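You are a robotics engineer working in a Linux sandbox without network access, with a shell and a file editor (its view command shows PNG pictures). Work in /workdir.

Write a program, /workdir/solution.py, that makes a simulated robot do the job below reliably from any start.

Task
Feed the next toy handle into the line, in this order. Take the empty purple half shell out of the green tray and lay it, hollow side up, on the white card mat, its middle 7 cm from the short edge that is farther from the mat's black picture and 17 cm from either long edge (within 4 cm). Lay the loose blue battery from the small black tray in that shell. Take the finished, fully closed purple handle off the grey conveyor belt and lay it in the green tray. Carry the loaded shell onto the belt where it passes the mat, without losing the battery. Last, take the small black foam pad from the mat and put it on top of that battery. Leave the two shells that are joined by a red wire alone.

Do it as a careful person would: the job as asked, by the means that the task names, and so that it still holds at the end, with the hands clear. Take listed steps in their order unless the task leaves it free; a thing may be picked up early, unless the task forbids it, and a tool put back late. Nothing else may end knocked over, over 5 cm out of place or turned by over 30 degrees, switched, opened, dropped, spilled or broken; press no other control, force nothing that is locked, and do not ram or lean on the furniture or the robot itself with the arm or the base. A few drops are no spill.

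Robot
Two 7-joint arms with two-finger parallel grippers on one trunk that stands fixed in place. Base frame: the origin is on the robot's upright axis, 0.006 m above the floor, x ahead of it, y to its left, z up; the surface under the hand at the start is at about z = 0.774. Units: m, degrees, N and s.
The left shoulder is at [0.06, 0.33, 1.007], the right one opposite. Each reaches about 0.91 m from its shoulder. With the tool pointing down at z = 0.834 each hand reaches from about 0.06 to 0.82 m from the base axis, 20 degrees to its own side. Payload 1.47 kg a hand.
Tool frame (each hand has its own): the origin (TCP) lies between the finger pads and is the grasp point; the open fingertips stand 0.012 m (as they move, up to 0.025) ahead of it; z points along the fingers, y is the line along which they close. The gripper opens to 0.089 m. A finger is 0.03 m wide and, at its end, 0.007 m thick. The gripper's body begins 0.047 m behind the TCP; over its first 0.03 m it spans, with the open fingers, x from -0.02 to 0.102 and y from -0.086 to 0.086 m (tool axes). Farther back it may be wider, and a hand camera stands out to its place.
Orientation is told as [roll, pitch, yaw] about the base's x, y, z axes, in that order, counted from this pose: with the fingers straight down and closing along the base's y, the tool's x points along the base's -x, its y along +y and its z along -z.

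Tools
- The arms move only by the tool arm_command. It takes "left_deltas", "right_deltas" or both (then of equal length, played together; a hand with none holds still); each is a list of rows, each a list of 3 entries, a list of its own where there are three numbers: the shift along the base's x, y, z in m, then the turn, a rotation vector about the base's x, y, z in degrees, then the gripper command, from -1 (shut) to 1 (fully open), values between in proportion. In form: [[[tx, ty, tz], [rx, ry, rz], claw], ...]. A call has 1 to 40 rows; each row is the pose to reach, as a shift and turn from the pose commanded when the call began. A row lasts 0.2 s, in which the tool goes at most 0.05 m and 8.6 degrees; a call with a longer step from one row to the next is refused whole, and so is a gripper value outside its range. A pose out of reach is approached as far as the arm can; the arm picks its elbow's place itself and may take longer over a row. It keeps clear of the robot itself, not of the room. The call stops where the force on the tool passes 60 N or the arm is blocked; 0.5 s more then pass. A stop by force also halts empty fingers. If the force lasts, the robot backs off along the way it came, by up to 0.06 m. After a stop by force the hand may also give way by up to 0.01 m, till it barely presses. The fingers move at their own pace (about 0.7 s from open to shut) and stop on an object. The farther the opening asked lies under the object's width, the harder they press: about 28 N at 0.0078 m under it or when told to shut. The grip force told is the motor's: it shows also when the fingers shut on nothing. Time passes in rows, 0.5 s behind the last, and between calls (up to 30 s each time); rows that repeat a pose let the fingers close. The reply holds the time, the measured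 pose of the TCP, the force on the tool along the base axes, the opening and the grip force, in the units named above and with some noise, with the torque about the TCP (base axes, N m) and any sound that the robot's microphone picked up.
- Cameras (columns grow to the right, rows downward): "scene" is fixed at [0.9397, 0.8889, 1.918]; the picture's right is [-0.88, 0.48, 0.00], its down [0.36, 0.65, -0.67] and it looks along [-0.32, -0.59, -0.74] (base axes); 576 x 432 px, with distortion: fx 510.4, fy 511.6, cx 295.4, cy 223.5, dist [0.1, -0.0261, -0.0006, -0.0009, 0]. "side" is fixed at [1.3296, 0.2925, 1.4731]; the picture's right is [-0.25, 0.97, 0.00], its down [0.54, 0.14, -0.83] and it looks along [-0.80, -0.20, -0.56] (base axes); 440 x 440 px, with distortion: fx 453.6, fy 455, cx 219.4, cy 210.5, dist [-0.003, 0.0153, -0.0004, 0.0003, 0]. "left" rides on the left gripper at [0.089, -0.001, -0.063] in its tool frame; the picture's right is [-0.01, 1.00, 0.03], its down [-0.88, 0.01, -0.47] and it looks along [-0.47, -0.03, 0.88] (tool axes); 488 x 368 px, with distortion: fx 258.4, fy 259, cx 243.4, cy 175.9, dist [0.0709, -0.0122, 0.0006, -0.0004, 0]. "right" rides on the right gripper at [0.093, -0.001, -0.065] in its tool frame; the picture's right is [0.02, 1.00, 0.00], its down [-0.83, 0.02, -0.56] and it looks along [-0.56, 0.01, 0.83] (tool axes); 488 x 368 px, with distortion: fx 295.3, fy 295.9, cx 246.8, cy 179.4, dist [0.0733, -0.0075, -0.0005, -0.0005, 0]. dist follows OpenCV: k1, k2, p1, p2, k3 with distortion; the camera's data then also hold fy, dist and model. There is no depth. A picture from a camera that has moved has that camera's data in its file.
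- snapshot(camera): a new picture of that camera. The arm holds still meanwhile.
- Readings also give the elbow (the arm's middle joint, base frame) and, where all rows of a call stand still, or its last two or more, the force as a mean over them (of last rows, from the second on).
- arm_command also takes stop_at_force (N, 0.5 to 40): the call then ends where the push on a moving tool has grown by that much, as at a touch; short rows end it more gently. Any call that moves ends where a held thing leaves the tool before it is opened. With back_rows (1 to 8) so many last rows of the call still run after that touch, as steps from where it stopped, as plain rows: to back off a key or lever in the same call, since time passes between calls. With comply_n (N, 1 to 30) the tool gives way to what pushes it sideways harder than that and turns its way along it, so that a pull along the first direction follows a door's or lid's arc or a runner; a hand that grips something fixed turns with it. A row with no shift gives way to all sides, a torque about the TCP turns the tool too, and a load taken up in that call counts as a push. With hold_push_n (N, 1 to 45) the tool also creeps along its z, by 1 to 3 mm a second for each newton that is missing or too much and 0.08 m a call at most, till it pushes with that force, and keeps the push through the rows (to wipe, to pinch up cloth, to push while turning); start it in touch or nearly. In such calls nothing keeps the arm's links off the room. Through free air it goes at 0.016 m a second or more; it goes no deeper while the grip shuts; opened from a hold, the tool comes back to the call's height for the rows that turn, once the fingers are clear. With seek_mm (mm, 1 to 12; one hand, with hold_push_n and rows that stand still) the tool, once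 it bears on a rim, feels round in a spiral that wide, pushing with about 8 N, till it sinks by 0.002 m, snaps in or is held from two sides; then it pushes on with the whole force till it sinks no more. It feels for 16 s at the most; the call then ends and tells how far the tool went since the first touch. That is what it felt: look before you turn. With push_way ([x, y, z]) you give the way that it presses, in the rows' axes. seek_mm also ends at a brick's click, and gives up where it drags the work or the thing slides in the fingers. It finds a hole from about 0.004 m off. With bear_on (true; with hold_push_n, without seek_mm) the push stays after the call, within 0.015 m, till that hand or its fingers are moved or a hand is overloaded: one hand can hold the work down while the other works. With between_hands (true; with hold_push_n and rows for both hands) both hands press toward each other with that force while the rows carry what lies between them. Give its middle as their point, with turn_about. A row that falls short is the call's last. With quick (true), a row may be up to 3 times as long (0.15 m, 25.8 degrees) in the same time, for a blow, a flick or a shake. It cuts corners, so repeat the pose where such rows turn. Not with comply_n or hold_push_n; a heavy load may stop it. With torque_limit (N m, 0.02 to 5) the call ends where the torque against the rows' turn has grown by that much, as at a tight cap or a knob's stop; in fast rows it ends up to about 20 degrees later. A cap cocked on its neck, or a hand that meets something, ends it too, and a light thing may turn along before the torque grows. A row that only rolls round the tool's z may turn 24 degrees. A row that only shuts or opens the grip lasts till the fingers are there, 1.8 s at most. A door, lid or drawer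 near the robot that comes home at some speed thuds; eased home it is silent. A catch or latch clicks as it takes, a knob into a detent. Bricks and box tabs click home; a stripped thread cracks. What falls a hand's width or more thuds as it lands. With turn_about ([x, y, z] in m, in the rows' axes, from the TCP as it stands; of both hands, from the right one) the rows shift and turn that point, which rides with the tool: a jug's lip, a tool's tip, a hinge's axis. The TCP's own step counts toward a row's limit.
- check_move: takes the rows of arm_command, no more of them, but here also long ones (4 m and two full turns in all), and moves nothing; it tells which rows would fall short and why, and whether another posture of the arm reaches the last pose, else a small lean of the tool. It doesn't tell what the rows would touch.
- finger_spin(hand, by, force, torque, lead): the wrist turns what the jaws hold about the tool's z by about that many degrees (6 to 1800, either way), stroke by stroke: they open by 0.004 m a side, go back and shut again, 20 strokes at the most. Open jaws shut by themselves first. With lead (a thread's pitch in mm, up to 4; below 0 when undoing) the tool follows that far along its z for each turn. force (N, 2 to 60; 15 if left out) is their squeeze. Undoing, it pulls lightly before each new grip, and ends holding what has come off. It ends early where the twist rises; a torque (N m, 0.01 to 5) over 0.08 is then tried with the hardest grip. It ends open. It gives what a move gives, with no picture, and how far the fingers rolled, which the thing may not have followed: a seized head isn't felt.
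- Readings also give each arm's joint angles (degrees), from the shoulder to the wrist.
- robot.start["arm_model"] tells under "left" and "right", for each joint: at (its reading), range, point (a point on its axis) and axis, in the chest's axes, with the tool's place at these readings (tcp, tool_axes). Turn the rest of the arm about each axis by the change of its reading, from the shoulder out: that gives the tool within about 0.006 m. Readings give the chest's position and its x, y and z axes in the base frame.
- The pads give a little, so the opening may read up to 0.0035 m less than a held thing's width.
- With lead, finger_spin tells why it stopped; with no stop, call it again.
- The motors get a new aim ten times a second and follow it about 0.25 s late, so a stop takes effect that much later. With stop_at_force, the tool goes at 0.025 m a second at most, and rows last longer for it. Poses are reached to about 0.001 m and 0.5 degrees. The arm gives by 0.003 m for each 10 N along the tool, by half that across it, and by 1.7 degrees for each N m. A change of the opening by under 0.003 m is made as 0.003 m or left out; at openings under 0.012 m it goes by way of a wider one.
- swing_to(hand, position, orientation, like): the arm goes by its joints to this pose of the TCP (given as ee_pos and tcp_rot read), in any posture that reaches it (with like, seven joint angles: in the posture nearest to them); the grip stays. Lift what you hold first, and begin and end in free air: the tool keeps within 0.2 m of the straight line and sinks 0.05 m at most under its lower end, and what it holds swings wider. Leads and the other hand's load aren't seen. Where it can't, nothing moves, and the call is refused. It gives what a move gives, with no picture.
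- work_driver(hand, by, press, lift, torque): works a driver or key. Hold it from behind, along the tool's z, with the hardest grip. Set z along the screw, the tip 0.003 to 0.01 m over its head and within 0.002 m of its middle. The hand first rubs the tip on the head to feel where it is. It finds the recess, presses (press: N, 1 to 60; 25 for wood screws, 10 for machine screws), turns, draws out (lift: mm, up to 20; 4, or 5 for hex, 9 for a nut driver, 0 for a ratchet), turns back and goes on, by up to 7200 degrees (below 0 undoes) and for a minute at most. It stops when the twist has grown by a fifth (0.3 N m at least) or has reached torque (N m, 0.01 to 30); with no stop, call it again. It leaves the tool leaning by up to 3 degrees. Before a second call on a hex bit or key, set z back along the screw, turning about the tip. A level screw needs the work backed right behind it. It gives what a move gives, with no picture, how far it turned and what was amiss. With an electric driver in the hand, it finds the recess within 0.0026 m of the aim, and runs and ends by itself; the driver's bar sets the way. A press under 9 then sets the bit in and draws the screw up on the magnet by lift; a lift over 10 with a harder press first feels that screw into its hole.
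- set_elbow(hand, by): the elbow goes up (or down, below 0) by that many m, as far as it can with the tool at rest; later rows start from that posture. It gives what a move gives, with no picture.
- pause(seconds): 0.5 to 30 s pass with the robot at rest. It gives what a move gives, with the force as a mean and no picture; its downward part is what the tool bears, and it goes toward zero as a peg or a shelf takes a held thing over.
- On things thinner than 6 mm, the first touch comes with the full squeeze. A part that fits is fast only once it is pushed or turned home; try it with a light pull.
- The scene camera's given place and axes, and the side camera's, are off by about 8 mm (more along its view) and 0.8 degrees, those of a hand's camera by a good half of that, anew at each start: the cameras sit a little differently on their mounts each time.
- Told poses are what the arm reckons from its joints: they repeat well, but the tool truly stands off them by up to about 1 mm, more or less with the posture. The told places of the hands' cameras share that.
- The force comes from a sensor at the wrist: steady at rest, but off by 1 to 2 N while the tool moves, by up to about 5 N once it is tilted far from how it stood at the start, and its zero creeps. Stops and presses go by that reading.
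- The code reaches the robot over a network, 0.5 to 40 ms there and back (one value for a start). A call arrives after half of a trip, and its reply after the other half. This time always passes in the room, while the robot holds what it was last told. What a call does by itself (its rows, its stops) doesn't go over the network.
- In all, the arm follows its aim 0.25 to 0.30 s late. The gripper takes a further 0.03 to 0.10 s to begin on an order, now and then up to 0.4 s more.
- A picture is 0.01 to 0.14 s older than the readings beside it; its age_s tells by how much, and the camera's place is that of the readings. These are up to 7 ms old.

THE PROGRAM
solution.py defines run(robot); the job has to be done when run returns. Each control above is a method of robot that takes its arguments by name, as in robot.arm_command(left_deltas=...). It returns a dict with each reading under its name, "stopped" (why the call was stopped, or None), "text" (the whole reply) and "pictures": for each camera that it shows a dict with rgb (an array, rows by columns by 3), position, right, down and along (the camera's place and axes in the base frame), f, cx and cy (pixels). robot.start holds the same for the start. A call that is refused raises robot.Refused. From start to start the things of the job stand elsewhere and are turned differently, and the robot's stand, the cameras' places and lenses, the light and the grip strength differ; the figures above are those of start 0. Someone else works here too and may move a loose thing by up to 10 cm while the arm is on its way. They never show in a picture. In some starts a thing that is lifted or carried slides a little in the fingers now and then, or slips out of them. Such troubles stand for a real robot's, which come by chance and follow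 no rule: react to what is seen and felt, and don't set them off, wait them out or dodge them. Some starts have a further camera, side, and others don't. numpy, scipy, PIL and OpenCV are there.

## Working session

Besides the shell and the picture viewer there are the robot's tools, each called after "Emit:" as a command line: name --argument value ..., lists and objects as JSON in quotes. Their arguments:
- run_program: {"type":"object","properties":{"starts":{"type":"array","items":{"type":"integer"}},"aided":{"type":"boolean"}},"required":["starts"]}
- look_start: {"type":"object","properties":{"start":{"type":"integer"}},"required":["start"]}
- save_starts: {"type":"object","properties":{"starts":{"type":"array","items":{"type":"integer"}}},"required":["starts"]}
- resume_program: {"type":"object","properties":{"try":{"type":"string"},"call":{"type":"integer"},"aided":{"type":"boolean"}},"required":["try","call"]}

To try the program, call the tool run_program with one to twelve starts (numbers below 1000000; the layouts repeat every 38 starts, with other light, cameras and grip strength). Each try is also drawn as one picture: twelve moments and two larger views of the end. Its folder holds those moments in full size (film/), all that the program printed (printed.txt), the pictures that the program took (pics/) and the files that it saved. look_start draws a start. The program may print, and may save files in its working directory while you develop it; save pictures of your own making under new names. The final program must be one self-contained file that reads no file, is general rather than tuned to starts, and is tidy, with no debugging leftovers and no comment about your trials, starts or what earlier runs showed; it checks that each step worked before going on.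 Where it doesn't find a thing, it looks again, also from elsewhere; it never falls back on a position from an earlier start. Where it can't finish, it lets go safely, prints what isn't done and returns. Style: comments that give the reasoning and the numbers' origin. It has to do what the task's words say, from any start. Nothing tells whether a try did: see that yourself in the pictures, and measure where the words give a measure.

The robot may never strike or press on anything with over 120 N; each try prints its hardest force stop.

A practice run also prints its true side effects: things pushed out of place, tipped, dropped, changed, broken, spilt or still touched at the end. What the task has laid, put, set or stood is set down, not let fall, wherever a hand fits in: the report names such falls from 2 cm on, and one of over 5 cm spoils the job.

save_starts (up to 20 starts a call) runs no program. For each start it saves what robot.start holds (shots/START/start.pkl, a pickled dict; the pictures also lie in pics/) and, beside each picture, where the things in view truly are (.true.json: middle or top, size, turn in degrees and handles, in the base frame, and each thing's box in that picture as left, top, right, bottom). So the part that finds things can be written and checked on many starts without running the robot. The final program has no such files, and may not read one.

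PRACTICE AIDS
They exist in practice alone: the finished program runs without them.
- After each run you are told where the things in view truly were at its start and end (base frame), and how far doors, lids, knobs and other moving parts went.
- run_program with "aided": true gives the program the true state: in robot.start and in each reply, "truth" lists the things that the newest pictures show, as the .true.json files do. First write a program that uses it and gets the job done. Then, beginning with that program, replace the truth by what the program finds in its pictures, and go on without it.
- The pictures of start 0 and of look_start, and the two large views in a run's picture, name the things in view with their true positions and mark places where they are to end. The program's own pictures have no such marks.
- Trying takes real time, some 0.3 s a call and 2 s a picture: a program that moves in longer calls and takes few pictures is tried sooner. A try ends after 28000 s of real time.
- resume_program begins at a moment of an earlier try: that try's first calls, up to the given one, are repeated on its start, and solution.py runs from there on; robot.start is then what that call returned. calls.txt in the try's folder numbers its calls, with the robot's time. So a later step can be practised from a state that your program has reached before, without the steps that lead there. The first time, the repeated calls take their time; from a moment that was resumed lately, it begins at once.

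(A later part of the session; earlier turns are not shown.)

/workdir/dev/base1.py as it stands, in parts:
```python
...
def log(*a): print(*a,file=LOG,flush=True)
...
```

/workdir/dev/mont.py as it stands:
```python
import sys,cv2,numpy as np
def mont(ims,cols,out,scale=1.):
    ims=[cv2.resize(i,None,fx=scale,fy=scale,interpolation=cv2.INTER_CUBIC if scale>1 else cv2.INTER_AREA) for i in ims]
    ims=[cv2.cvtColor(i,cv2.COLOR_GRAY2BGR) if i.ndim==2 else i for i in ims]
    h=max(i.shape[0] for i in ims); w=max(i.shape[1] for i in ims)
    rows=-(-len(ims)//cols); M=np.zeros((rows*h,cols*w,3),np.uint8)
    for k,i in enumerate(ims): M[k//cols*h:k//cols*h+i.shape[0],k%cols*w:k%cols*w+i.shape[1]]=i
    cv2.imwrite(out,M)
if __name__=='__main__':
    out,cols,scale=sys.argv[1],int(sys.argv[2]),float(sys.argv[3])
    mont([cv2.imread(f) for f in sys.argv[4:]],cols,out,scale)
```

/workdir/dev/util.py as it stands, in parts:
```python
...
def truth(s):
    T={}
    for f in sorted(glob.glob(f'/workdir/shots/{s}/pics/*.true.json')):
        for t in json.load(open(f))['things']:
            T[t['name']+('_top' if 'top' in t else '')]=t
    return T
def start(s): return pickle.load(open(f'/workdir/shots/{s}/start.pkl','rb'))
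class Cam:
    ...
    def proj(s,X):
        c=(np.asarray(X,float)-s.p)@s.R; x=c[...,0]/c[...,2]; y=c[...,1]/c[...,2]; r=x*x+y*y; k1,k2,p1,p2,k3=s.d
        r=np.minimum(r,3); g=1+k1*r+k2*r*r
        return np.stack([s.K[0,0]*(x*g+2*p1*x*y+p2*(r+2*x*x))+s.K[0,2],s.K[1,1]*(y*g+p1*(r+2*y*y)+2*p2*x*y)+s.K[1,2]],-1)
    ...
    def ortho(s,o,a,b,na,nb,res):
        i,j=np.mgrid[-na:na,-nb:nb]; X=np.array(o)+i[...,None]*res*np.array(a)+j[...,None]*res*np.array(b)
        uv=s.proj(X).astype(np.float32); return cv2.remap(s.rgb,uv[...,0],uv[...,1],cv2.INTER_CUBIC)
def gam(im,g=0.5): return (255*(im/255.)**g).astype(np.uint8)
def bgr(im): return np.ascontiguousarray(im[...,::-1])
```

View /workdir/tmp/a.png

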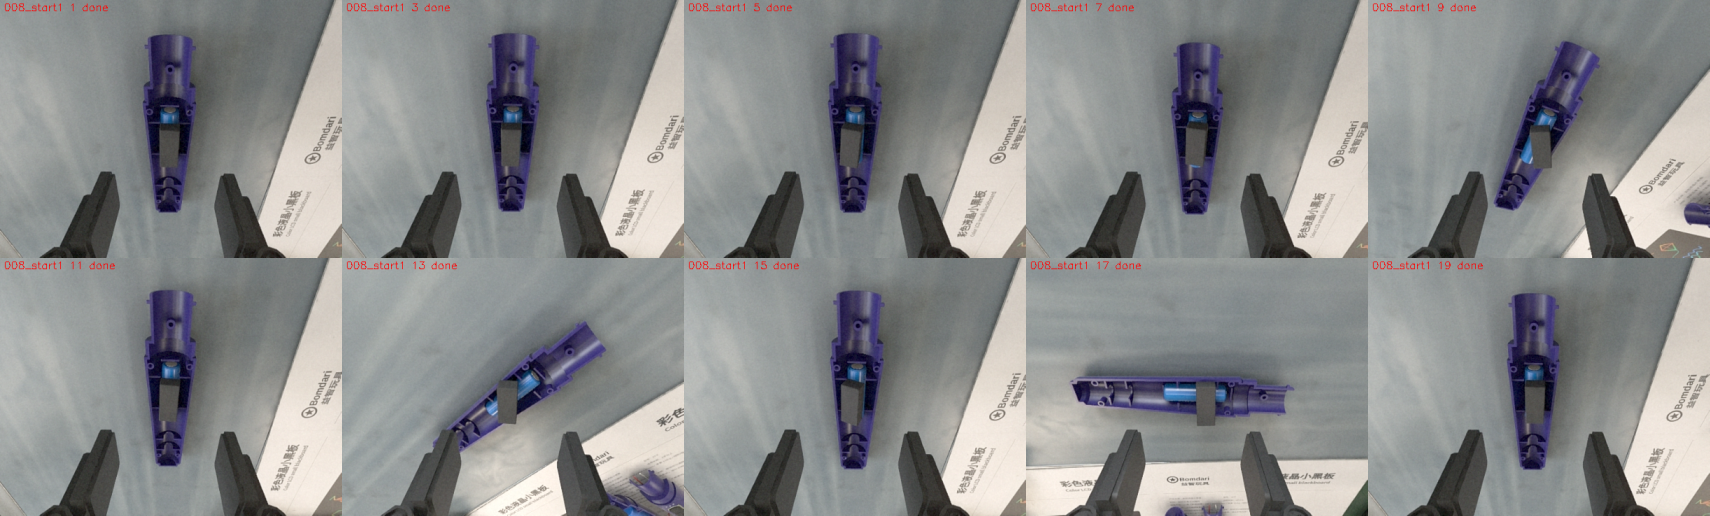

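```bash
cd /workdir; cat > tmp/c1.py <<'E'
import sys; sys.path.insert(0,'dev')
from util import *
def hd(a): return np.array([np.cos(np.radians(a)),np.sin(np.radians(a)),0])
S={}; pads=[]; mats=[]
for s in range(38):
    d=start(s); T=truth(s); m=np.array(T['card mat_top']['top']); my=T['card mat_top']['yaw']
    for c in ('scene','side','left','right'):
        C=Cam(d['pictures'][c]); im=cv2.GaussianBlur(C.rgb.astype(np.float32),(0,0),.7); l=np.log(im+12); u=l[...,2]-l[...,1]; v=l[...,0]-l[...,1]
        for t in json.load(open(f'shots/{s}/pics/000_{c}.true.json'))['things']:
            if 'box' not in t: continue
            a,b,cc,dd=t['box']; sl=np.s_[b:dd+1,a:cc+1]; n=t['name']
            if min(a,b)<2 or cc>im.shape[1]-3 or dd>im.shape[0]-3: continue
            key={'spare back shell':u+v,'finished handle number eleven':u+v,'spare battery':u-v,'shell tray':-u}.get(n)
            if key is None: continue
            k=key[sl]>=np.percentile(key[sl],80); S.setdefault(n,[]).append([np.median(u[sl][k]),np.median(v[sl][k]),np.median(im[sl][k].max(1))])
        if c in('scene','side'):
            for n,p in (('belt',np.array(T['conveyor belt_top']['top'])+[0,.05,0]),('mat',m+0.19*hd(my))):
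                x,y=C.proj(p).astype(int)
                if 4<x<im.shape[1]-4 and 4<y<im.shape[0]-4: sl=np.s_[y-3:y+4,x-3:x+4]; S.setdefault(n,[]).append([np.median(u[sl]),np.median(v[sl]),np.median(im[sl].max(2))])
        if c=='left':
            pads.append(bgr(gam(np.clip(C.ortho(T['foam pad']['centre'],[1,0,0],[0,1,0],75,85,0.0005)*1.6,0,255),.7)))
        if c=='side': mats.append(C.ortho(m,hd(my+90),hd(my+180),280,350,0.002).astype(float))
for n,v in S.items(): print(n,len(v),*[np.round(np.percentile(np.array(v)[:,i],[0,5,50,95,100]),2) for i in range(3)])
mont(pads,10,'tmp/a.png'); M=np.median(mats,0).mean(2)
for prof,o in ((M[265:300].mean(0),350),(M[:,385:420].mean(1),280),(M[:,240:280].mean(1),280)):
    g=np.diff(cv2.GaussianBlur(prof[:,None],(0,0),2)[:,0]); print([((i-o)*2+1,round(g[i],1)) for i in range(1,len(g)-1) if abs(g[i])>1.2 and abs(g[i])>=abs(g[i-1]) and abs(g[i])>abs(g[i+1])])
E
python3 tmp/c1.py | sed 's/np.float64//g'
```

```text
spare back shell 94 [-0.19 -0.03  0.63  0.76  0.88] [-0.33 -0.21  0.02  0.1   0.21] [26.47 32.61 47.   61.84 70.1 ]
spare battery 131 [0.27 0.43 0.58 0.69 0.81] [-1.46 -1.21 -0.72 -0.42 -0.31] [ 80.34 107.51 152.48 191.32 216.52]
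finished handle number eleven 137 [0.06 0.41 0.68 0.85 0.93] [-0.18 -0.08  0.05  0.13  0.21] [ 35.59  58.39  88.44 113.66 122.01]
shell tray 32 [-2.12 -2.   -1.44 -1.18 -1.11] [-0.53 -0.5  -0.38 -0.25 -0.2 ] [ 79.35  84.29 117.02 146.95 160.75]
belt 76 [-0.04 -0.02  0.06  0.16  0.24] [-0.21 -0.16 -0.08  0.    0.04] [ 87.74 100.95 127.95 151.79 164.3 ]
mat 76 [-0.09 -0.07  0.    0.09  0.14] [-0.08 -0.04  0.02  0.09  0.16] [197.42 202.24 236.26 254.83 254.99]
[(-693, (-1.9)), (-661, (-3.3)), (-623, (1.5)), (-611, (1.6)), (-515, (-1.6)), (-497, (-1.5)), (-483, (-3.4)), (-375, (-1.8)), (-359, (-1.5)), (-343, (2.2)), (-299, (-2.8)), (-265, (28.1)), (-93, (-18.4)), (-57, (1.5)), (-45, (-2.2)), (-9, (13.9)), (31, (-26.6)), (145, (-1.2)), (177, (-2.3)), (237, (18.6)), (257, (-5.1)), (279, (3.9)), (329, (3.4)), (337, (3.2)), (375, (-1.6)), (403, (-2.5)), (439, (-13.5))]
[(-513, (1.7)), (-293, (-2.1)), (-265, (-8.2)), (-173, (21.6)), (-123, (1.4)), (-67, (-24.4)), (-13, (1.6)), (7, (-1.6)), (69, (27.7)), (121, (-2.6)), (145, (2.0)), (169, (-14.0)), (355, (-1.2)), (481, (-4.7)), (497, (-7.8))]
[(-213, (-1.3)), (-189, (3.4)), (-171, (20.2)), (-145, (2.4)), (-87, (2.2)), (111, (-1.2)), (123, (-3.4)), (135, (-1.5)), (147, (4.0)), (171, (-16.8)), (257, (-2.0)), (479, (2.9)), (509, (-14.3))]
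```

View /workdir/tmp/a.png

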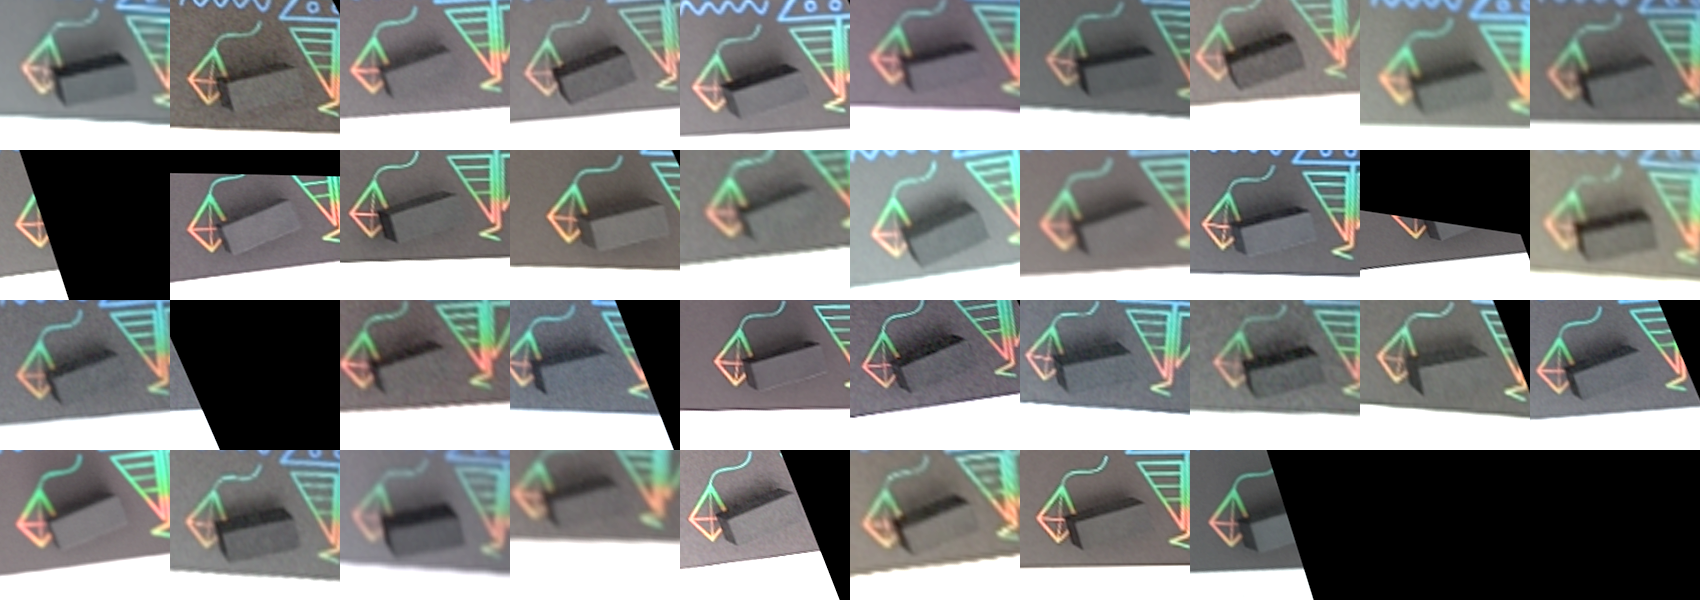

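```bash
cd /workdir && ls && ls dev tmp runs && cat dev/base1.py && cat dev/util.py
```

```text
dev
pics
runs
shots
solution.py
start0
tmp
dev:
ba.py
base0.py
base1.py
lg
mont.py
sh.py
util.py
vis.py

runs:
003_start0
004_start0
005_start0
006_start0
007_start1
007_start2
007_start3
008_start1

tmp:
a.png
b.png
ba.pkl
c1.py
f1.py
f2.py
f3.py
g1.py
left.png
m0.png
m1.png
right.png
scene.png
side.png
summ.py
import numpy as np, pickle, time, os
from scipy.spatial.transform import Rotation
np.set_printoptions(precision=4,suppress=True,linewidth=200)
DOWN=np.diag([-1.,1,-1]); UP=np.array([0,0,1.])
LOG=open('log.txt','w')
def log(*a): print(*a,file=LOG,flush=True)
def turn(v): return Rotation.from_rotvec(v,degrees=True).as_matrix()
def heading(a): return np.array([np.cos(np.radians(a)),np.sin(np.radians(a)),0])
def attitude(yaw,lean=(0,0,0)): return turn(np.array(lean,float))@turn(yaw*UP)@DOWN
def split(R,sg):
    ax=np.cross(-UP,R[:,2]); n=np.linalg.norm(ax)
    lean=ax/max(n,1e-9)*np.degrees(np.arctan2(n,-R[2,2]))
    F=turn(-lean)@R@DOWN
    return sg*((sg*np.degrees(np.arctan2(F[1,0],F[0,0]))+20)%360-20),lean
def tip(w): return 0.012+np.sqrt(0.055**2-(w/2-0.009)**2)-0.04204
class Rig:
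    def __init__(s,robot):
        s.r=robot; s.last=robot.start; s.log=[]; s.T={}; s.upd(robot.start)
    def upd(s,d):
        for t in d.get('truth',[]): s.T[t['name']+('_top' if 'top' in t else '')]=t
    def save(s): pickle.dump(s.log,open('log.pkl','wb'))
    def show(s,*names):
        for n in names: log('   TRUE',n,{k:v for k,v in s.T[n].items() if k not in('name','size')})
class Hand:
    def __init__(s,g,name):
        s.g=g; s.n=name; s.sg=1 if name=='left' else -1; s.claw=2*g.last[name+'_width']/0.089-1; s.aim=(s.pos,s.rot)
    pos=property(lambda s:np.array(s.g.last[s.n+'_ee_pos']))
    rot=property(lambda s:Rotation.from_euler('xyz',s.g.last[s.n+'_tcp_rot'],degrees=True).as_matrix()@DOWN)
    width=property(lambda s:s.g.last[s.n+'_width'])
    def send(s,rows,**kw):
        L=s.g.last=s.g.r.arm_command(**{s.n+'_deltas':rows},**kw); s.g.upd(L); h=s.n
        log(h[0],'t',L['time'],s.pos,'err',np.round((s.pos-s.aim[0])*1e3,1),L[h+'_tcp_rot'],'w',L[h+'_width'],L[h+'_finger_force'],'F',L[h+'_wrist_force'],'q',np.round(L[h+'_joint angles']).astype(int),L['stopped'] or '',[ (k,v) for k,v in L.items() if not k.startswith(('left_','right_','left joints','right joints','chest','t','pictures','stopped'))])
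        if L['stopped'] or np.linalg.norm(s.pos-s.aim[0])>0.004: s.aim=(s.pos,s.rot)
        return L
    def move(s,p,R=None,speed=0.22,**kw):
        p=np.array(p,float); p0,Ra=s.aim; R=Ra if R is None else R
        (y0,l0),(y1,l1)=split(Ra,s.sg),split(R,s.sg)
        n=int(max(1,np.ceil(np.linalg.norm(p-p0)/(speed*.2)),np.ceil((abs(y1-y0)+np.linalg.norm(l1-l0))/8)))
        P=[(p0+(p-p0)*t,attitude(y0+(y1-y0)*t,l0+(l1-l0)*t)) for t in np.arange(1,n+1)/n]
        for i in range(0,n,20):
            p0,Ra=s.aim; ch=P[i:i+20]
            rows=[[list(q-p0),list(Rotation.from_matrix(Q@Ra.T).as_rotvec(degrees=True)),s.claw] for q,Q in ch]
            s.aim=ch[-1]
            L=s.send(rows+rows[-1:],**kw)
            if L['stopped']: break
        return L
    def by(s,d,**kw): return s.move(s.aim[0]+np.array(d),**kw)
    def grip(s,w):
        s.claw=min(1,2*w/0.089-1); return s.send([[[0,0,0],[0,0,0],s.claw]]*2)
    def snap(s,tag=''):
        d=s.g.r.snapshot(camera=s.n); s.g.upd(d); s.g.log.append((s.n,tag,{**s.g.last,**d})); log('snap',len(s.g.log)-1,tag)
SH,BA,HA,PA='spare back shell','spare battery','finished handle number eleven','foam pad'
def near(y,c=180): return (y-c+90)%180-90+c
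import numpy as np, pickle, json, glob, cv2, sys
from scipy.spatial.transform import Rotation as Rot
sys.path.insert(0,'/workdir/dev'); sys.path.insert(0,'/workdir')
from mont import mont
np.set_printoptions(precision=4,suppress=True,linewidth=170)
R0=np.diag([-1.,1,-1])
def rpy2R(a): return Rot.from_euler('xyz',a,degrees=True).as_matrix()@R0
def truth(s):
    T={}
    for f in sorted(glob.glob(f'/workdir/shots/{s}/pics/*.true.json')):
        for t in json.load(open(f))['things']:
            T[t['name']+('_top' if 'top' in t else '')]=t
    return T
def start(s): return pickle.load(open(f'/workdir/shots/{s}/start.pkl','rb'))
class Cam:
    def __init__(s,p):
        s.rgb=p['rgb']; s.p=np.array(p['position'],float); M=np.array([p['right'],p['down'],p['along']],float).T
        u,_,v=np.linalg.svd(M); s.R=u@v
        s.K=np.array([[p['f'],0,p['cx']],[0,p['fy'],p['cy']],[0,0,1]]); s.d=np.array(p['dist'],float)
    def proj(s,X):
        c=(np.asarray(X,float)-s.p)@s.R; x=c[...,0]/c[...,2]; y=c[...,1]/c[...,2]; r=x*x+y*y; k1,k2,p1,p2,k3=s.d
        r=np.minimum(r,3); g=1+k1*r+k2*r*r
        return np.stack([s.K[0,0]*(x*g+2*p1*x*y+p2*(r+2*x*x))+s.K[0,2],s.K[1,1]*(y*g+p1*(r+2*y*y)+2*p2*x*y)+s.K[1,2]],-1)
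    def ray(s,uv):
        n=cv2.undistortPoints(np.asarray(uv,float).reshape(-1,1,2),s.K,s.d)[:,0]
        return np.c_[n,np.ones(len(n))]@s.R.T
    def plane(s,uv,z,ax=2):
        r=s.ray(uv); return s.p+r*((z-s.p[ax])/r[:,ax])[:,None]
    def totool(s,d,h):
        p=np.array(d[h+'_ee_pos']); R=rpy2R(d[h+'_tcp_rot']); s.p=R.T@(s.p-p); s.R=R.T@s.R; return s
    def ortho(s,o,a,b,na,nb,res):
        i,j=np.mgrid[-na:na,-nb:nb]; X=np.array(o)+i[...,None]*res*np.array(a)+j[...,None]*res*np.array(b)
        uv=s.proj(X).astype(np.float32); return cv2.remap(s.rgb,uv[...,0],uv[...,1],cv2.INTER_CUBIC)
def gam(im,g=0.5): return (255*(im/255.)**g).astype(np.uint8)
def bgr(im): return np.ascontiguousarray(im[...,::-1])
```

```bash
cd /workdir && cat dev/vis.py && cat tmp/f3.py && cat dev/sh.py dev/mont.py
```

```text
from util import *
from scipy import ndimage
from scipy.optimize import least_squares
import itertools
def tip(w): return 0.012+np.sqrt(0.055**2-(w/2-0.009)**2)-0.04204
def box(x,y,z): return np.array(list(itertools.product(x,y,z)),float)
def silhouette(C,parts,grow=0):
    m=np.zeros(C.rgb.shape[:2],np.uint8)
    for P in parts: cv2.fillConvexPoly(m,cv2.convexHull(np.round(C.proj(P)*16).astype(np.int32)),1,shift=4)
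    return cv2.dilate(m,np.ones((2*grow+1,)*2,np.uint8))
def outline(C,parts,blocked=None,gap=3):
    I,J,T,N=[],[],[],[]; off=0
    for P in parts:
        uv=C.proj(P); h=cv2.convexHull(uv.astype(np.float32),returnPoints=False)[:,0]
        for i,j in zip(h,np.roll(h,-1)):
            e=uv[j]-uv[i]; l=np.hypot(*e); n=int(min(l/gap+.6,150))
            I+=[i+off]*n; J+=[j+off]*n; T+=list((np.arange(n)+.5)/max(n,1)); N+=[[e[1]/l,-e[0]/l]]*n if n else []
        off+=len(P)
    I,J,T,N=map(np.array,(I,J,T,N)); T=T[:,None]; V=np.vstack(parts); uv=C.proj(V[I]*(1-T)+V[J]*T)
    m=silhouette(C,parts); 
    if blocked is not None: m|=blocked
    m[:4]=m[-4:]=1; m[:,:4]=m[:,-4:]=1
    ok=ndimage.map_coordinates(m,(uv+2*N).T[::-1],order=0,cval=1)==0
    return I[ok],J[ok],T[ok],N[ok],uv[ok]
def edges(img,score,uv,N,L):
    t=np.arange(-L-3,L+3.1,.5); P=(uv[:,None]+t[None,:,None]*N[:,None]).astype(np.float32)
    c=cv2.remap(img,P,None,cv2.INTER_LINEAR,borderMode=cv2.BORDER_REPLICATE); s=cv2.remap(score,P,None,cv2.INTER_LINEAR,borderMode=cv2.BORDER_REPLICATE)
    e=np.linalg.norm(c[:,7:-3]-c[:,3:-7],axis=2); g=np.clip(s[:,:-10]-s[:,10:],0,.5)*2
    k=np.argmax((e*g)[:,1:-1],1)+1; r=np.arange(len(k)); a,b,d=e[r,k-1],e[r,k],e[r,k+1]
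    off=t[5:-5][k]+.5*np.clip(.5*(d-a)/np.maximum(2*b-a-d,1e-6),-1,1)
    return uv+off[:,None]*N,g[r,k]
def fingers(w,q):
    px,pz,py,x1,y1,x2,y2,z2=q; t=tip(w); out=[]
    for s in(-1,1):
        out+=[box((-px,px),(s*w/2,s*(w/2+py)),(t-0.045,t-pz)),box((-x1,x1),(s*(w/2+py),s*(w/2+y1)),(t-0.045,t)),box((-x2,x2),(s*(w/2+py),s*(w/2+y2)),(t-0.045,t-z2))]
    return out
import copy
def moved(C,c):
    D=copy.copy(C); D.p=C.p+c[:3]*1e-3; D.R=Rot.from_rotvec(c[3:],degrees=True).as_matrix()@C.R; return D
def prep(C):
    C.img=cv2.GaussianBlur(C.rgb.astype(np.float32),(0,0),.7); C.dark=-np.log(C.img.mean(2)+10); return C
def fobs(C,w,q,c,L):
    D=moved(C,c); parts=fingers(w,q); I,J,T,N,uv=outline(D,parts); V=np.vstack(parts); ok=(V[I]*(1-T)+V[J]*T)[:,2]>tip(w)-0.034
    I,J,T,N,uv=I[ok],J[ok],T[ok],N[ok],uv[ok]; e,g=edges(C.img,C.dark,uv,N,L); return I,J,T,N,e,g
def fres(C,w,q,c,o):
    I,J,T,N,e,g=o; V=np.vstack(fingers(w,q)); return ((moved(C,c).proj(V[I]*(1-T)+V[J]*T)-e)*N).sum(1)*g
PRI=np.array([4,4,4,.45,.45,.45])
def calib(Cs,q,pw=2):
    c=np.zeros(6)
    for L in(24,16,8,4,2,2):
        O=[fobs(C,w,q,c,L) for C,w in Cs]
        c=least_squares(lambda c:np.concatenate([fres(C,w,q,c,o) for (C,w),o in zip(Cs,O)]+[c/PRI*pw*L/2]),c,loss='soft_l1',f_scale=L/6).x
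    return c,O
import sys; sys.path.insert(0,'dev')
import vis
from ba import *
def fingers(w,q):
    px,pz,py,x1,y1,x2,y2,z2,z1,px2,x1b,y0=q; t=tip(w); out=[]
    def slab(xa,xb,ya,yb,z): return np.vstack([box((-xa,xa),(s*(w/2+ya),s*(w/2+yb)),(t-z,)),box((-xb,xb),(s*(w/2+ya),s*(w/2+yb)),(t-0.03,))])
    for s in(-1,1): out+=[slab(px,px2,y0,py,pz),slab(x1,x1b,py,y1,z1),slab(x2,x2,py,y2,z2)]
    return out
vis.fingers=fingers
def fobs(C,w,q,c,L):
    D=moved(C,c); parts=fingers(w,q); I,J,T,N,uv=outline(D,parts); V=np.vstack(parts); ok=(V[I]*(1-T)+V[J]*T)[:,2]>tip(w)-0.025
    I,J,T,N,uv=I[ok],J[ok],T[ok],N[ok],uv[ok]; e,g=edges(C.img,C.dark,uv,N,L); return I,J,T,N,e,g
vis.fobs=fobs
cal=pickle.load(open('tmp/ba.pkl','rb'))[0]; G=[]
for s in (1,2,3):
    L=pickle.load(open(f'runs/007_start{s}/log.pkl','rb'))
    for h in('left','right'): G.append(([(prep(Cam(d['pictures'][h]).totool(d,h)),d[h+'_width']) for c,t,d in L if c==h and t=='cal'][:4],cal[s,h]))
q=np.array([14.5,0.5,1.5,15.5,7.1,9,13.5,11,0,14.5,15.5,0])*1e-3
for Lr in (8,6,4,3,2,2,2):
    O=[[fobs(C,w,q,c,Lr) for C,w in g] for g,c in G]
    r=least_squares(lambda x:np.concatenate([fres(C,w,x*1e-3,c,o) for (g,c),oo in zip(G,O) for (C,w),o in zip(g,oo)]+[(x-q*1e3)*.3]),q*1e3,loss='soft_l1',f_scale=.4); q=r.x*1e-3
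print(np.round(q*1e3,2),np.median(abs(r.fun)))
for pw,sel in((2,[1,2,3]),(4,[1,3]),(4,[2]),(4,[1])):
  print(pw,sel)
  for g,c0 in G:
    c,O=calib([g[i] for i in sel],q,pw); out=[]
    for pt in ([0,0,0.02],[0,0,0.06],[0.05,0,0.15]):
        pt=np.array(pt); out.append(np.round((moved(g[0][0],c).plane(moved(g[0][0],c0).proj(pt),pt[2])-pt)[0,:2]*1e3,1))
    print(np.round(c-c0,2),*out)
import sys; sys.path.insert(0,'dev')
from util import *
ims=[]
for spec in sys.argv[3:]:
    d,ks=spec.split(':'); L=pickle.load(open(f'runs/{d}/log.pkl','rb'))
    if not ks: print([(i,l[1]) for i,l in enumerate(L) if l[1] not in('ba','cal')]); continue
    for k in map(int,ks.split(',')):
        c,t,e=L[k]; im=bgr(gam(e['pictures'][c]['rgb'],0.7)); cv2.putText(im,f'{d} {k} {t}',(5,15),0,0.5,(0,0,255),1); ims.append(im)
if ims: mont(ims,int(sys.argv[1]),'tmp/a.png',float(sys.argv[2]))
import sys,cv2,numpy as np
def mont(ims,cols,out,scale=1.):
    ims=[cv2.resize(i,None,fx=scale,fy=scale,interpolation=cv2.INTER_CUBIC if scale>1 else cv2.INTER_AREA) for i in ims]
    ims=[cv2.cvtColor(i,cv2.COLOR_GRAY2BGR) if i.ndim==2 else i for i in ims]
    h=max(i.shape[0] for i in ims); w=max(i.shape[1] for i in ims)
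    rows=-(-len(ims)//cols); M=np.zeros((rows*h,cols*w,3),np.uint8)
    for k,i in enumerate(ims): M[k//cols*h:k//cols*h+i.shape[0],k%cols*w:k%cols*w+i.shape[1]]=i
    cv2.imwrite(out,M)
if __name__=='__main__':
    out,cols,scale=sys.argv[1],int(sys.argv[2]),float(sys.argv[3])
    mont([cv2.imread(f) for f in sys.argv[4:]],cols,out,scale)
```

View /workdir/start0/pics/000_scene.png

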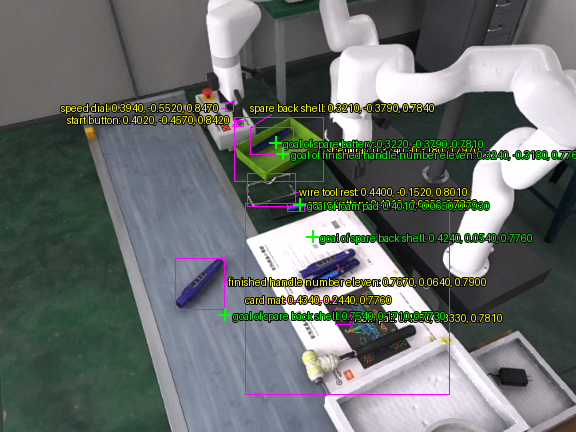

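```bash
cd /workdir && cat solution.py && python3 -c "
import sys; sys.path.insert(0,'dev')
from util import *
for k,v in truth(0).items(): print(k,v)
ims=[bgr(start(s)['pictures']['scene']['rgb']) for s in (1,2,5,15,19,22,26,32,35)]
mont(ims,3,'tmp/a.png',1)
"
```

```text
import numpy as np, pickle, time, os
from scipy.spatial.transform import Rotation
np.set_printoptions(precision=4,suppress=True,linewidth=200)
DOWN=np.diag([-1.,1,-1]); UP=np.array([0,0,1.])
LOG=open('log.txt','w')
def log(*a): print(*a,file=LOG,flush=True)
def turn(v): return Rotation.from_rotvec(v,degrees=True).as_matrix()
def heading(a): return np.array([np.cos(np.radians(a)),np.sin(np.radians(a)),0])
def attitude(yaw,lean=(0,0,0)): return turn(np.array(lean,float))@turn(yaw*UP)@DOWN
def split(R,sg):
    ax=np.cross(-UP,R[:,2]); n=np.linalg.norm(ax)
    lean=ax/max(n,1e-9)*np.degrees(np.arctan2(n,-R[2,2]))
    F=turn(-lean)@R@DOWN
    return sg*((sg*np.degrees(np.arctan2(F[1,0],F[0,0]))+20)%360-20),lean
def tip(w): return 0.012+np.sqrt(0.055**2-(w/2-0.009)**2)-0.04204
class Rig:
    def __init__(s,robot):
        s.r=robot; s.last=robot.start; s.log=[]; s.T={}; s.upd(robot.start)
    def upd(s,d):
        for t in d.get('truth',[]): s.T[t['name']+('_top' if 'top' in t else '')]=t
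    def save(s): pickle.dump(s.log,open('log.pkl','wb'))
    def show(s,*names):
        for n in names: log('   TRUE',n,{k:v for k,v in s.T[n].items() if k not in('name','size')})
class Hand:
    def __init__(s,g,name):
        s.g=g; s.n=name; s.sg=1 if name=='left' else -1; s.claw=2*g.last[name+'_width']/0.089-1; s.aim=(s.pos,s.rot)
    pos=property(lambda s:np.array(s.g.last[s.n+'_ee_pos']))
    rot=property(lambda s:Rotation.from_euler('xyz',s.g.last[s.n+'_tcp_rot'],degrees=True).as_matrix()@DOWN)
    width=property(lambda s:s.g.last[s.n+'_width'])
    def send(s,rows,**kw):
        L=s.g.last=s.g.r.arm_command(**{s.n+'_deltas':rows},**kw); s.g.upd(L); h=s.n
        log(h[0],'t',L['time'],s.pos,'err',np.round((s.pos-s.aim[0])*1e3,1),L[h+'_tcp_rot'],'w',L[h+'_width'],L[h+'_finger_force'],'F',L[h+'_wrist_force'],'q',np.round(L[h+'_joint angles']).astype(int),L['stopped'] or '',[ (k,v) for k,v in L.items() if not k.startswith(('left_','right_','left joints','right joints','chest','t','pictures','stopped'))])
        if L['stopped'] or np.linalg.norm(s.pos-s.aim[0])>0.004: s.aim=(s.pos,s.rot)
        return L
    def move(s,p,R=None,speed=0.22,**kw):
        p=np.array(p,float); p0,Ra=s.aim; R=Ra if R is None else R
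        (y0,l0),(y1,l1)=split(Ra,s.sg),split(R,s.sg)
        n=int(max(1,np.ceil(np.linalg.norm(p-p0)/(speed*.2)),np.ceil((abs(y1-y0)+np.linalg.norm(l1-l0))/8)))
        P=[(p0+(p-p0)*t,attitude(y0+(y1-y0)*t,l0+(l1-l0)*t)) for t in np.arange(1,n+1)/n]
        for i in range(0,n,20):
            p0,Ra=s.aim; ch=P[i:i+20]
            rows=[[list(q-p0),list(Rotation.from_matrix(Q@Ra.T).as_rotvec(degrees=True)),s.claw] for q,Q in ch]
            s.aim=ch[-1]
            L=s.send(rows+rows[-1:],**kw)
            if L['stopped']: break
        return L
    def by(s,d,**kw): return s.move(s.aim[0]+np.array(d),**kw)
    def grip(s,w):
        s.claw=min(1,2*w/0.089-1); return s.send([[[0,0,0],[0,0,0],s.claw]]*2)
    def snap(s,tag=''):
        d=s.g.r.snapshot(camera=s.n); s.g.upd(d); s.g.log.append((s.n,tag,{**s.g.last,**d})); log('snap',len(s.g.log)-1,tag)
SH,BA,HA,PA='spare back shell','spare battery','finished handle number eleven','foam pad'
def near(y,c=180): return (y-c+90)%180-90+c
def run(robot):
    robot.start=robot.pause(seconds=0.5)
    g=Rig(robot); L,R=Hand(g,'left'),Hand(g,'right'); T=g.T
    def rel(tag):
        a=T[SH]['yaw']+90; M=np.array([heading(a),heading(a+90),UP]); b=np.array(T[BA]['centre'])
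        K=(np.array(T[PA]['corners'])-b)@M.T*1e3
        log('KEY',tag,np.round(M@(np.array(T[PA]['centre'])-b)*1e3,1),'top',round((T[PA]['top_z']-b[2])*1e3),'z',np.round(K[:,2]),'batt',np.round(M@(b-T[SH]['centre'])*1e3,1),T[BA]['tilt'],T[SH]['tilt'])
    try:
        for k,(al,lat,dz,dy) in enumerate([(0,0,0.5,0),(0,1,0.5,0),(0,-1,-1,0),(5,1,0,0),(0,0,0,20),(0,0,3,0),(0,1,0,45),(0,2,0,0),(0,0,1.5,90),(0,-3,0,0)]):
            c=np.array(T[PA]['centre']); K=np.array(T[PA]['corners']); e=max((K[1]-K[0],K[2]-K[1]),key=np.linalg.norm); y=near(np.degrees(np.arctan2(e[1],e[0])),130)
            L.move(c+0.06*UP,attitude(y)); L.grip(0.028); L.move(c+(0.0235+0.0008*(k>0))*UP,speed=0.05,stop_at_force=3); L.grip(0.011); L.by(0.05*UP)
            b=np.array(T[BA]['centre']); a=T[SH]['yaw']+90; y=near(a,130)+dy
            L.move(b+0.07*UP,attitude(y)); L.snap('held pad'); off=np.array(T[PA]['centre'])-L.pos; off-=L.rot[:,1]*(off@L.rot[:,1])
            q=np.array(T[BA]['centre'])+(al*heading(a)+lat*heading(a+90)+(12+dz)*UP)*1e-3-off
            L.move(q+0.008*UP); L.move(q,speed=0.01); log('KEY ---',al,lat,dz,dy,np.round(off*1e3,1),np.round((L.pos-q)*1e3,1)); rel('held'); L.grip(0.026); rel('open'); L.by(0.04*UP,speed=0.04); L.grip(0.06); g.upd(robot.pause(seconds=6)); rel('end '); L.snap('done')
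    finally: g.save()
spare back shell {'name': 'spare back shell', 'centre': [0.321, -0.379, 0.784], 'size': [0.038, 0.175, 0.019], 'yaw': 101.0, 'tilt': 2, 'foot_top_z': [0.77, 0.797], 'box': [71, 163, 98, 197]}
card mat_top {'name': 'card mat', 'top': [0.434, 0.244, 0.776], 'size': [0.49, 0.31], 'yaw': -93.0, 'box': [168, 189, 406, 314]}
spare battery {'name': 'spare battery', 'centre': [0.401, -0.065, 0.783], 'size': [0.014, 0.051, 0.014], 'yaw': 76.0, 'tilt': 0, 'foot_top_z': [0.776, 0.79], 'box': [171, 205, 185, 219]}
finished handle number eleven {'name': 'finished handle number eleven', 'centre': [0.767, 0.064, 0.79], 'size': [0.038, 0.183, 0.038], 'yaw': -61.0, 'tilt': 2, 'foot_top_z': [0.767, 0.813], 'box': [166, 289, 195, 362]}
shell tray_top {'name': 'shell tray', 'top': [0.324, -0.318, 0.776], 'size': [0.154, 0.234], 'yaw': 101.0}
conveyor belt_top {'name': 'conveyor belt', 'top': [0.754, 0.171, 0.773], 'size': [0.6, 0.28], 'yaw': -95.0}
foam pad {'name': 'foam pad', 'centre': [0.485, 0.333, 0.781], 'corners': [[0.495, 0.317, 0.784], [0.488, 0.351, 0.784], [0.474, 0.348, 0.779], [0.482, 0.314, 0.779]], 'top_z': 0.786, 'box': [320, 253, 337, 262]}
start button {'name': 'start button', 'centre': [0.402, -0.457, 0.842], 'handles': [[0.402, -0.457, 0.846]], 'moves': 'slides', 'axis': [0.0, 0.0, -1.0], 'now': -0.0, 'shut_open': [0.0, 0.004], 'box': [37, 171, 46, 178]}
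stop button {'name': 'stop button', 'centre': [0.399, -0.497, 0.842], 'handles': [[0.399, -0.497, 0.846]], 'moves': 'slides', 'axis': [0.0, 0.0, -1.0], 'now': -0.0, 'shut_open': [0.0, 0.004], 'box': [25, 168, 34, 175]}
shell tray {'name': 'shell tray', 'centre': [0.324, -0.318, 0.797], 'size': [0.172, 0.252, 0.045], 'yaw': 101.0, 'tilt': 0, 'foot_top_z': [0.774, 0.819], 'box': [58, 152, 140, 211]}
wire tool rest {'name': 'wire tool rest', 'centre': [0.44, -0.152, 0.801], 'size': [0.054, 0.149, 0.055], 'yaw': -97.0, 'tilt': 2, 'foot_top_z': [0.772, 0.83], 'box': [117, 188, 162, 235]}
reset button {'name': 'reset button', 'centre': [0.447, -0.536, 0.842], 'handles': [[0.447, -0.536, 0.846]], 'moves': 'slides', 'axis': [0.0, 0.0, -1.0], 'now': -0.0, 'shut_open': [0.0, 0.004], 'box': [3, 176, 10, 181]}
speed dial {'name': 'speed dial', 'centre': [0.394, -0.552, 0.847], 'handles': [[0.394, -0.552, 0.854]], 'moves': 'turns', 'axis': [0.0, 0.0, -1.0], 'pivot': [0.394, -0.552, 0.837], 'now': 0.0, 'shut_open': [-90.0, 90.0], 'box': [7, 160, 19, 172]}
toy handle number one minus button {'name': 'toy handle number one minus button', 'centre': [0.413, 0.169, 0.797], 'handles': [[0.413, 0.169, 0.798]], 'moves': 'slides', 'axis': [0.0, 0.0, -1.0], 'now': -0.0, 'shut_open': [0.0, 0.001]}
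toy handle number one plus button {'name': 'toy handle number one plus button', 'centre': [0.426, 0.169, 0.797], 'handles': [[0.426, 0.169, 0.798]], 'moves': 'slides', 'axis': [0.0, 0.0, -1.0], 'now': -0.0, 'shut_open': [0.0, 0.001]}
toy handle number one mode button {'name': 'toy handle number one mode button', 'centre': [0.439, 0.169, 0.798], 'handles': [[0.439, 0.169, 0.799]], 'moves': 'slides', 'axis': [0.0, 0.0, -1.0], 'now': -0.0, 'shut_open': [0.0, 0.001]}
```

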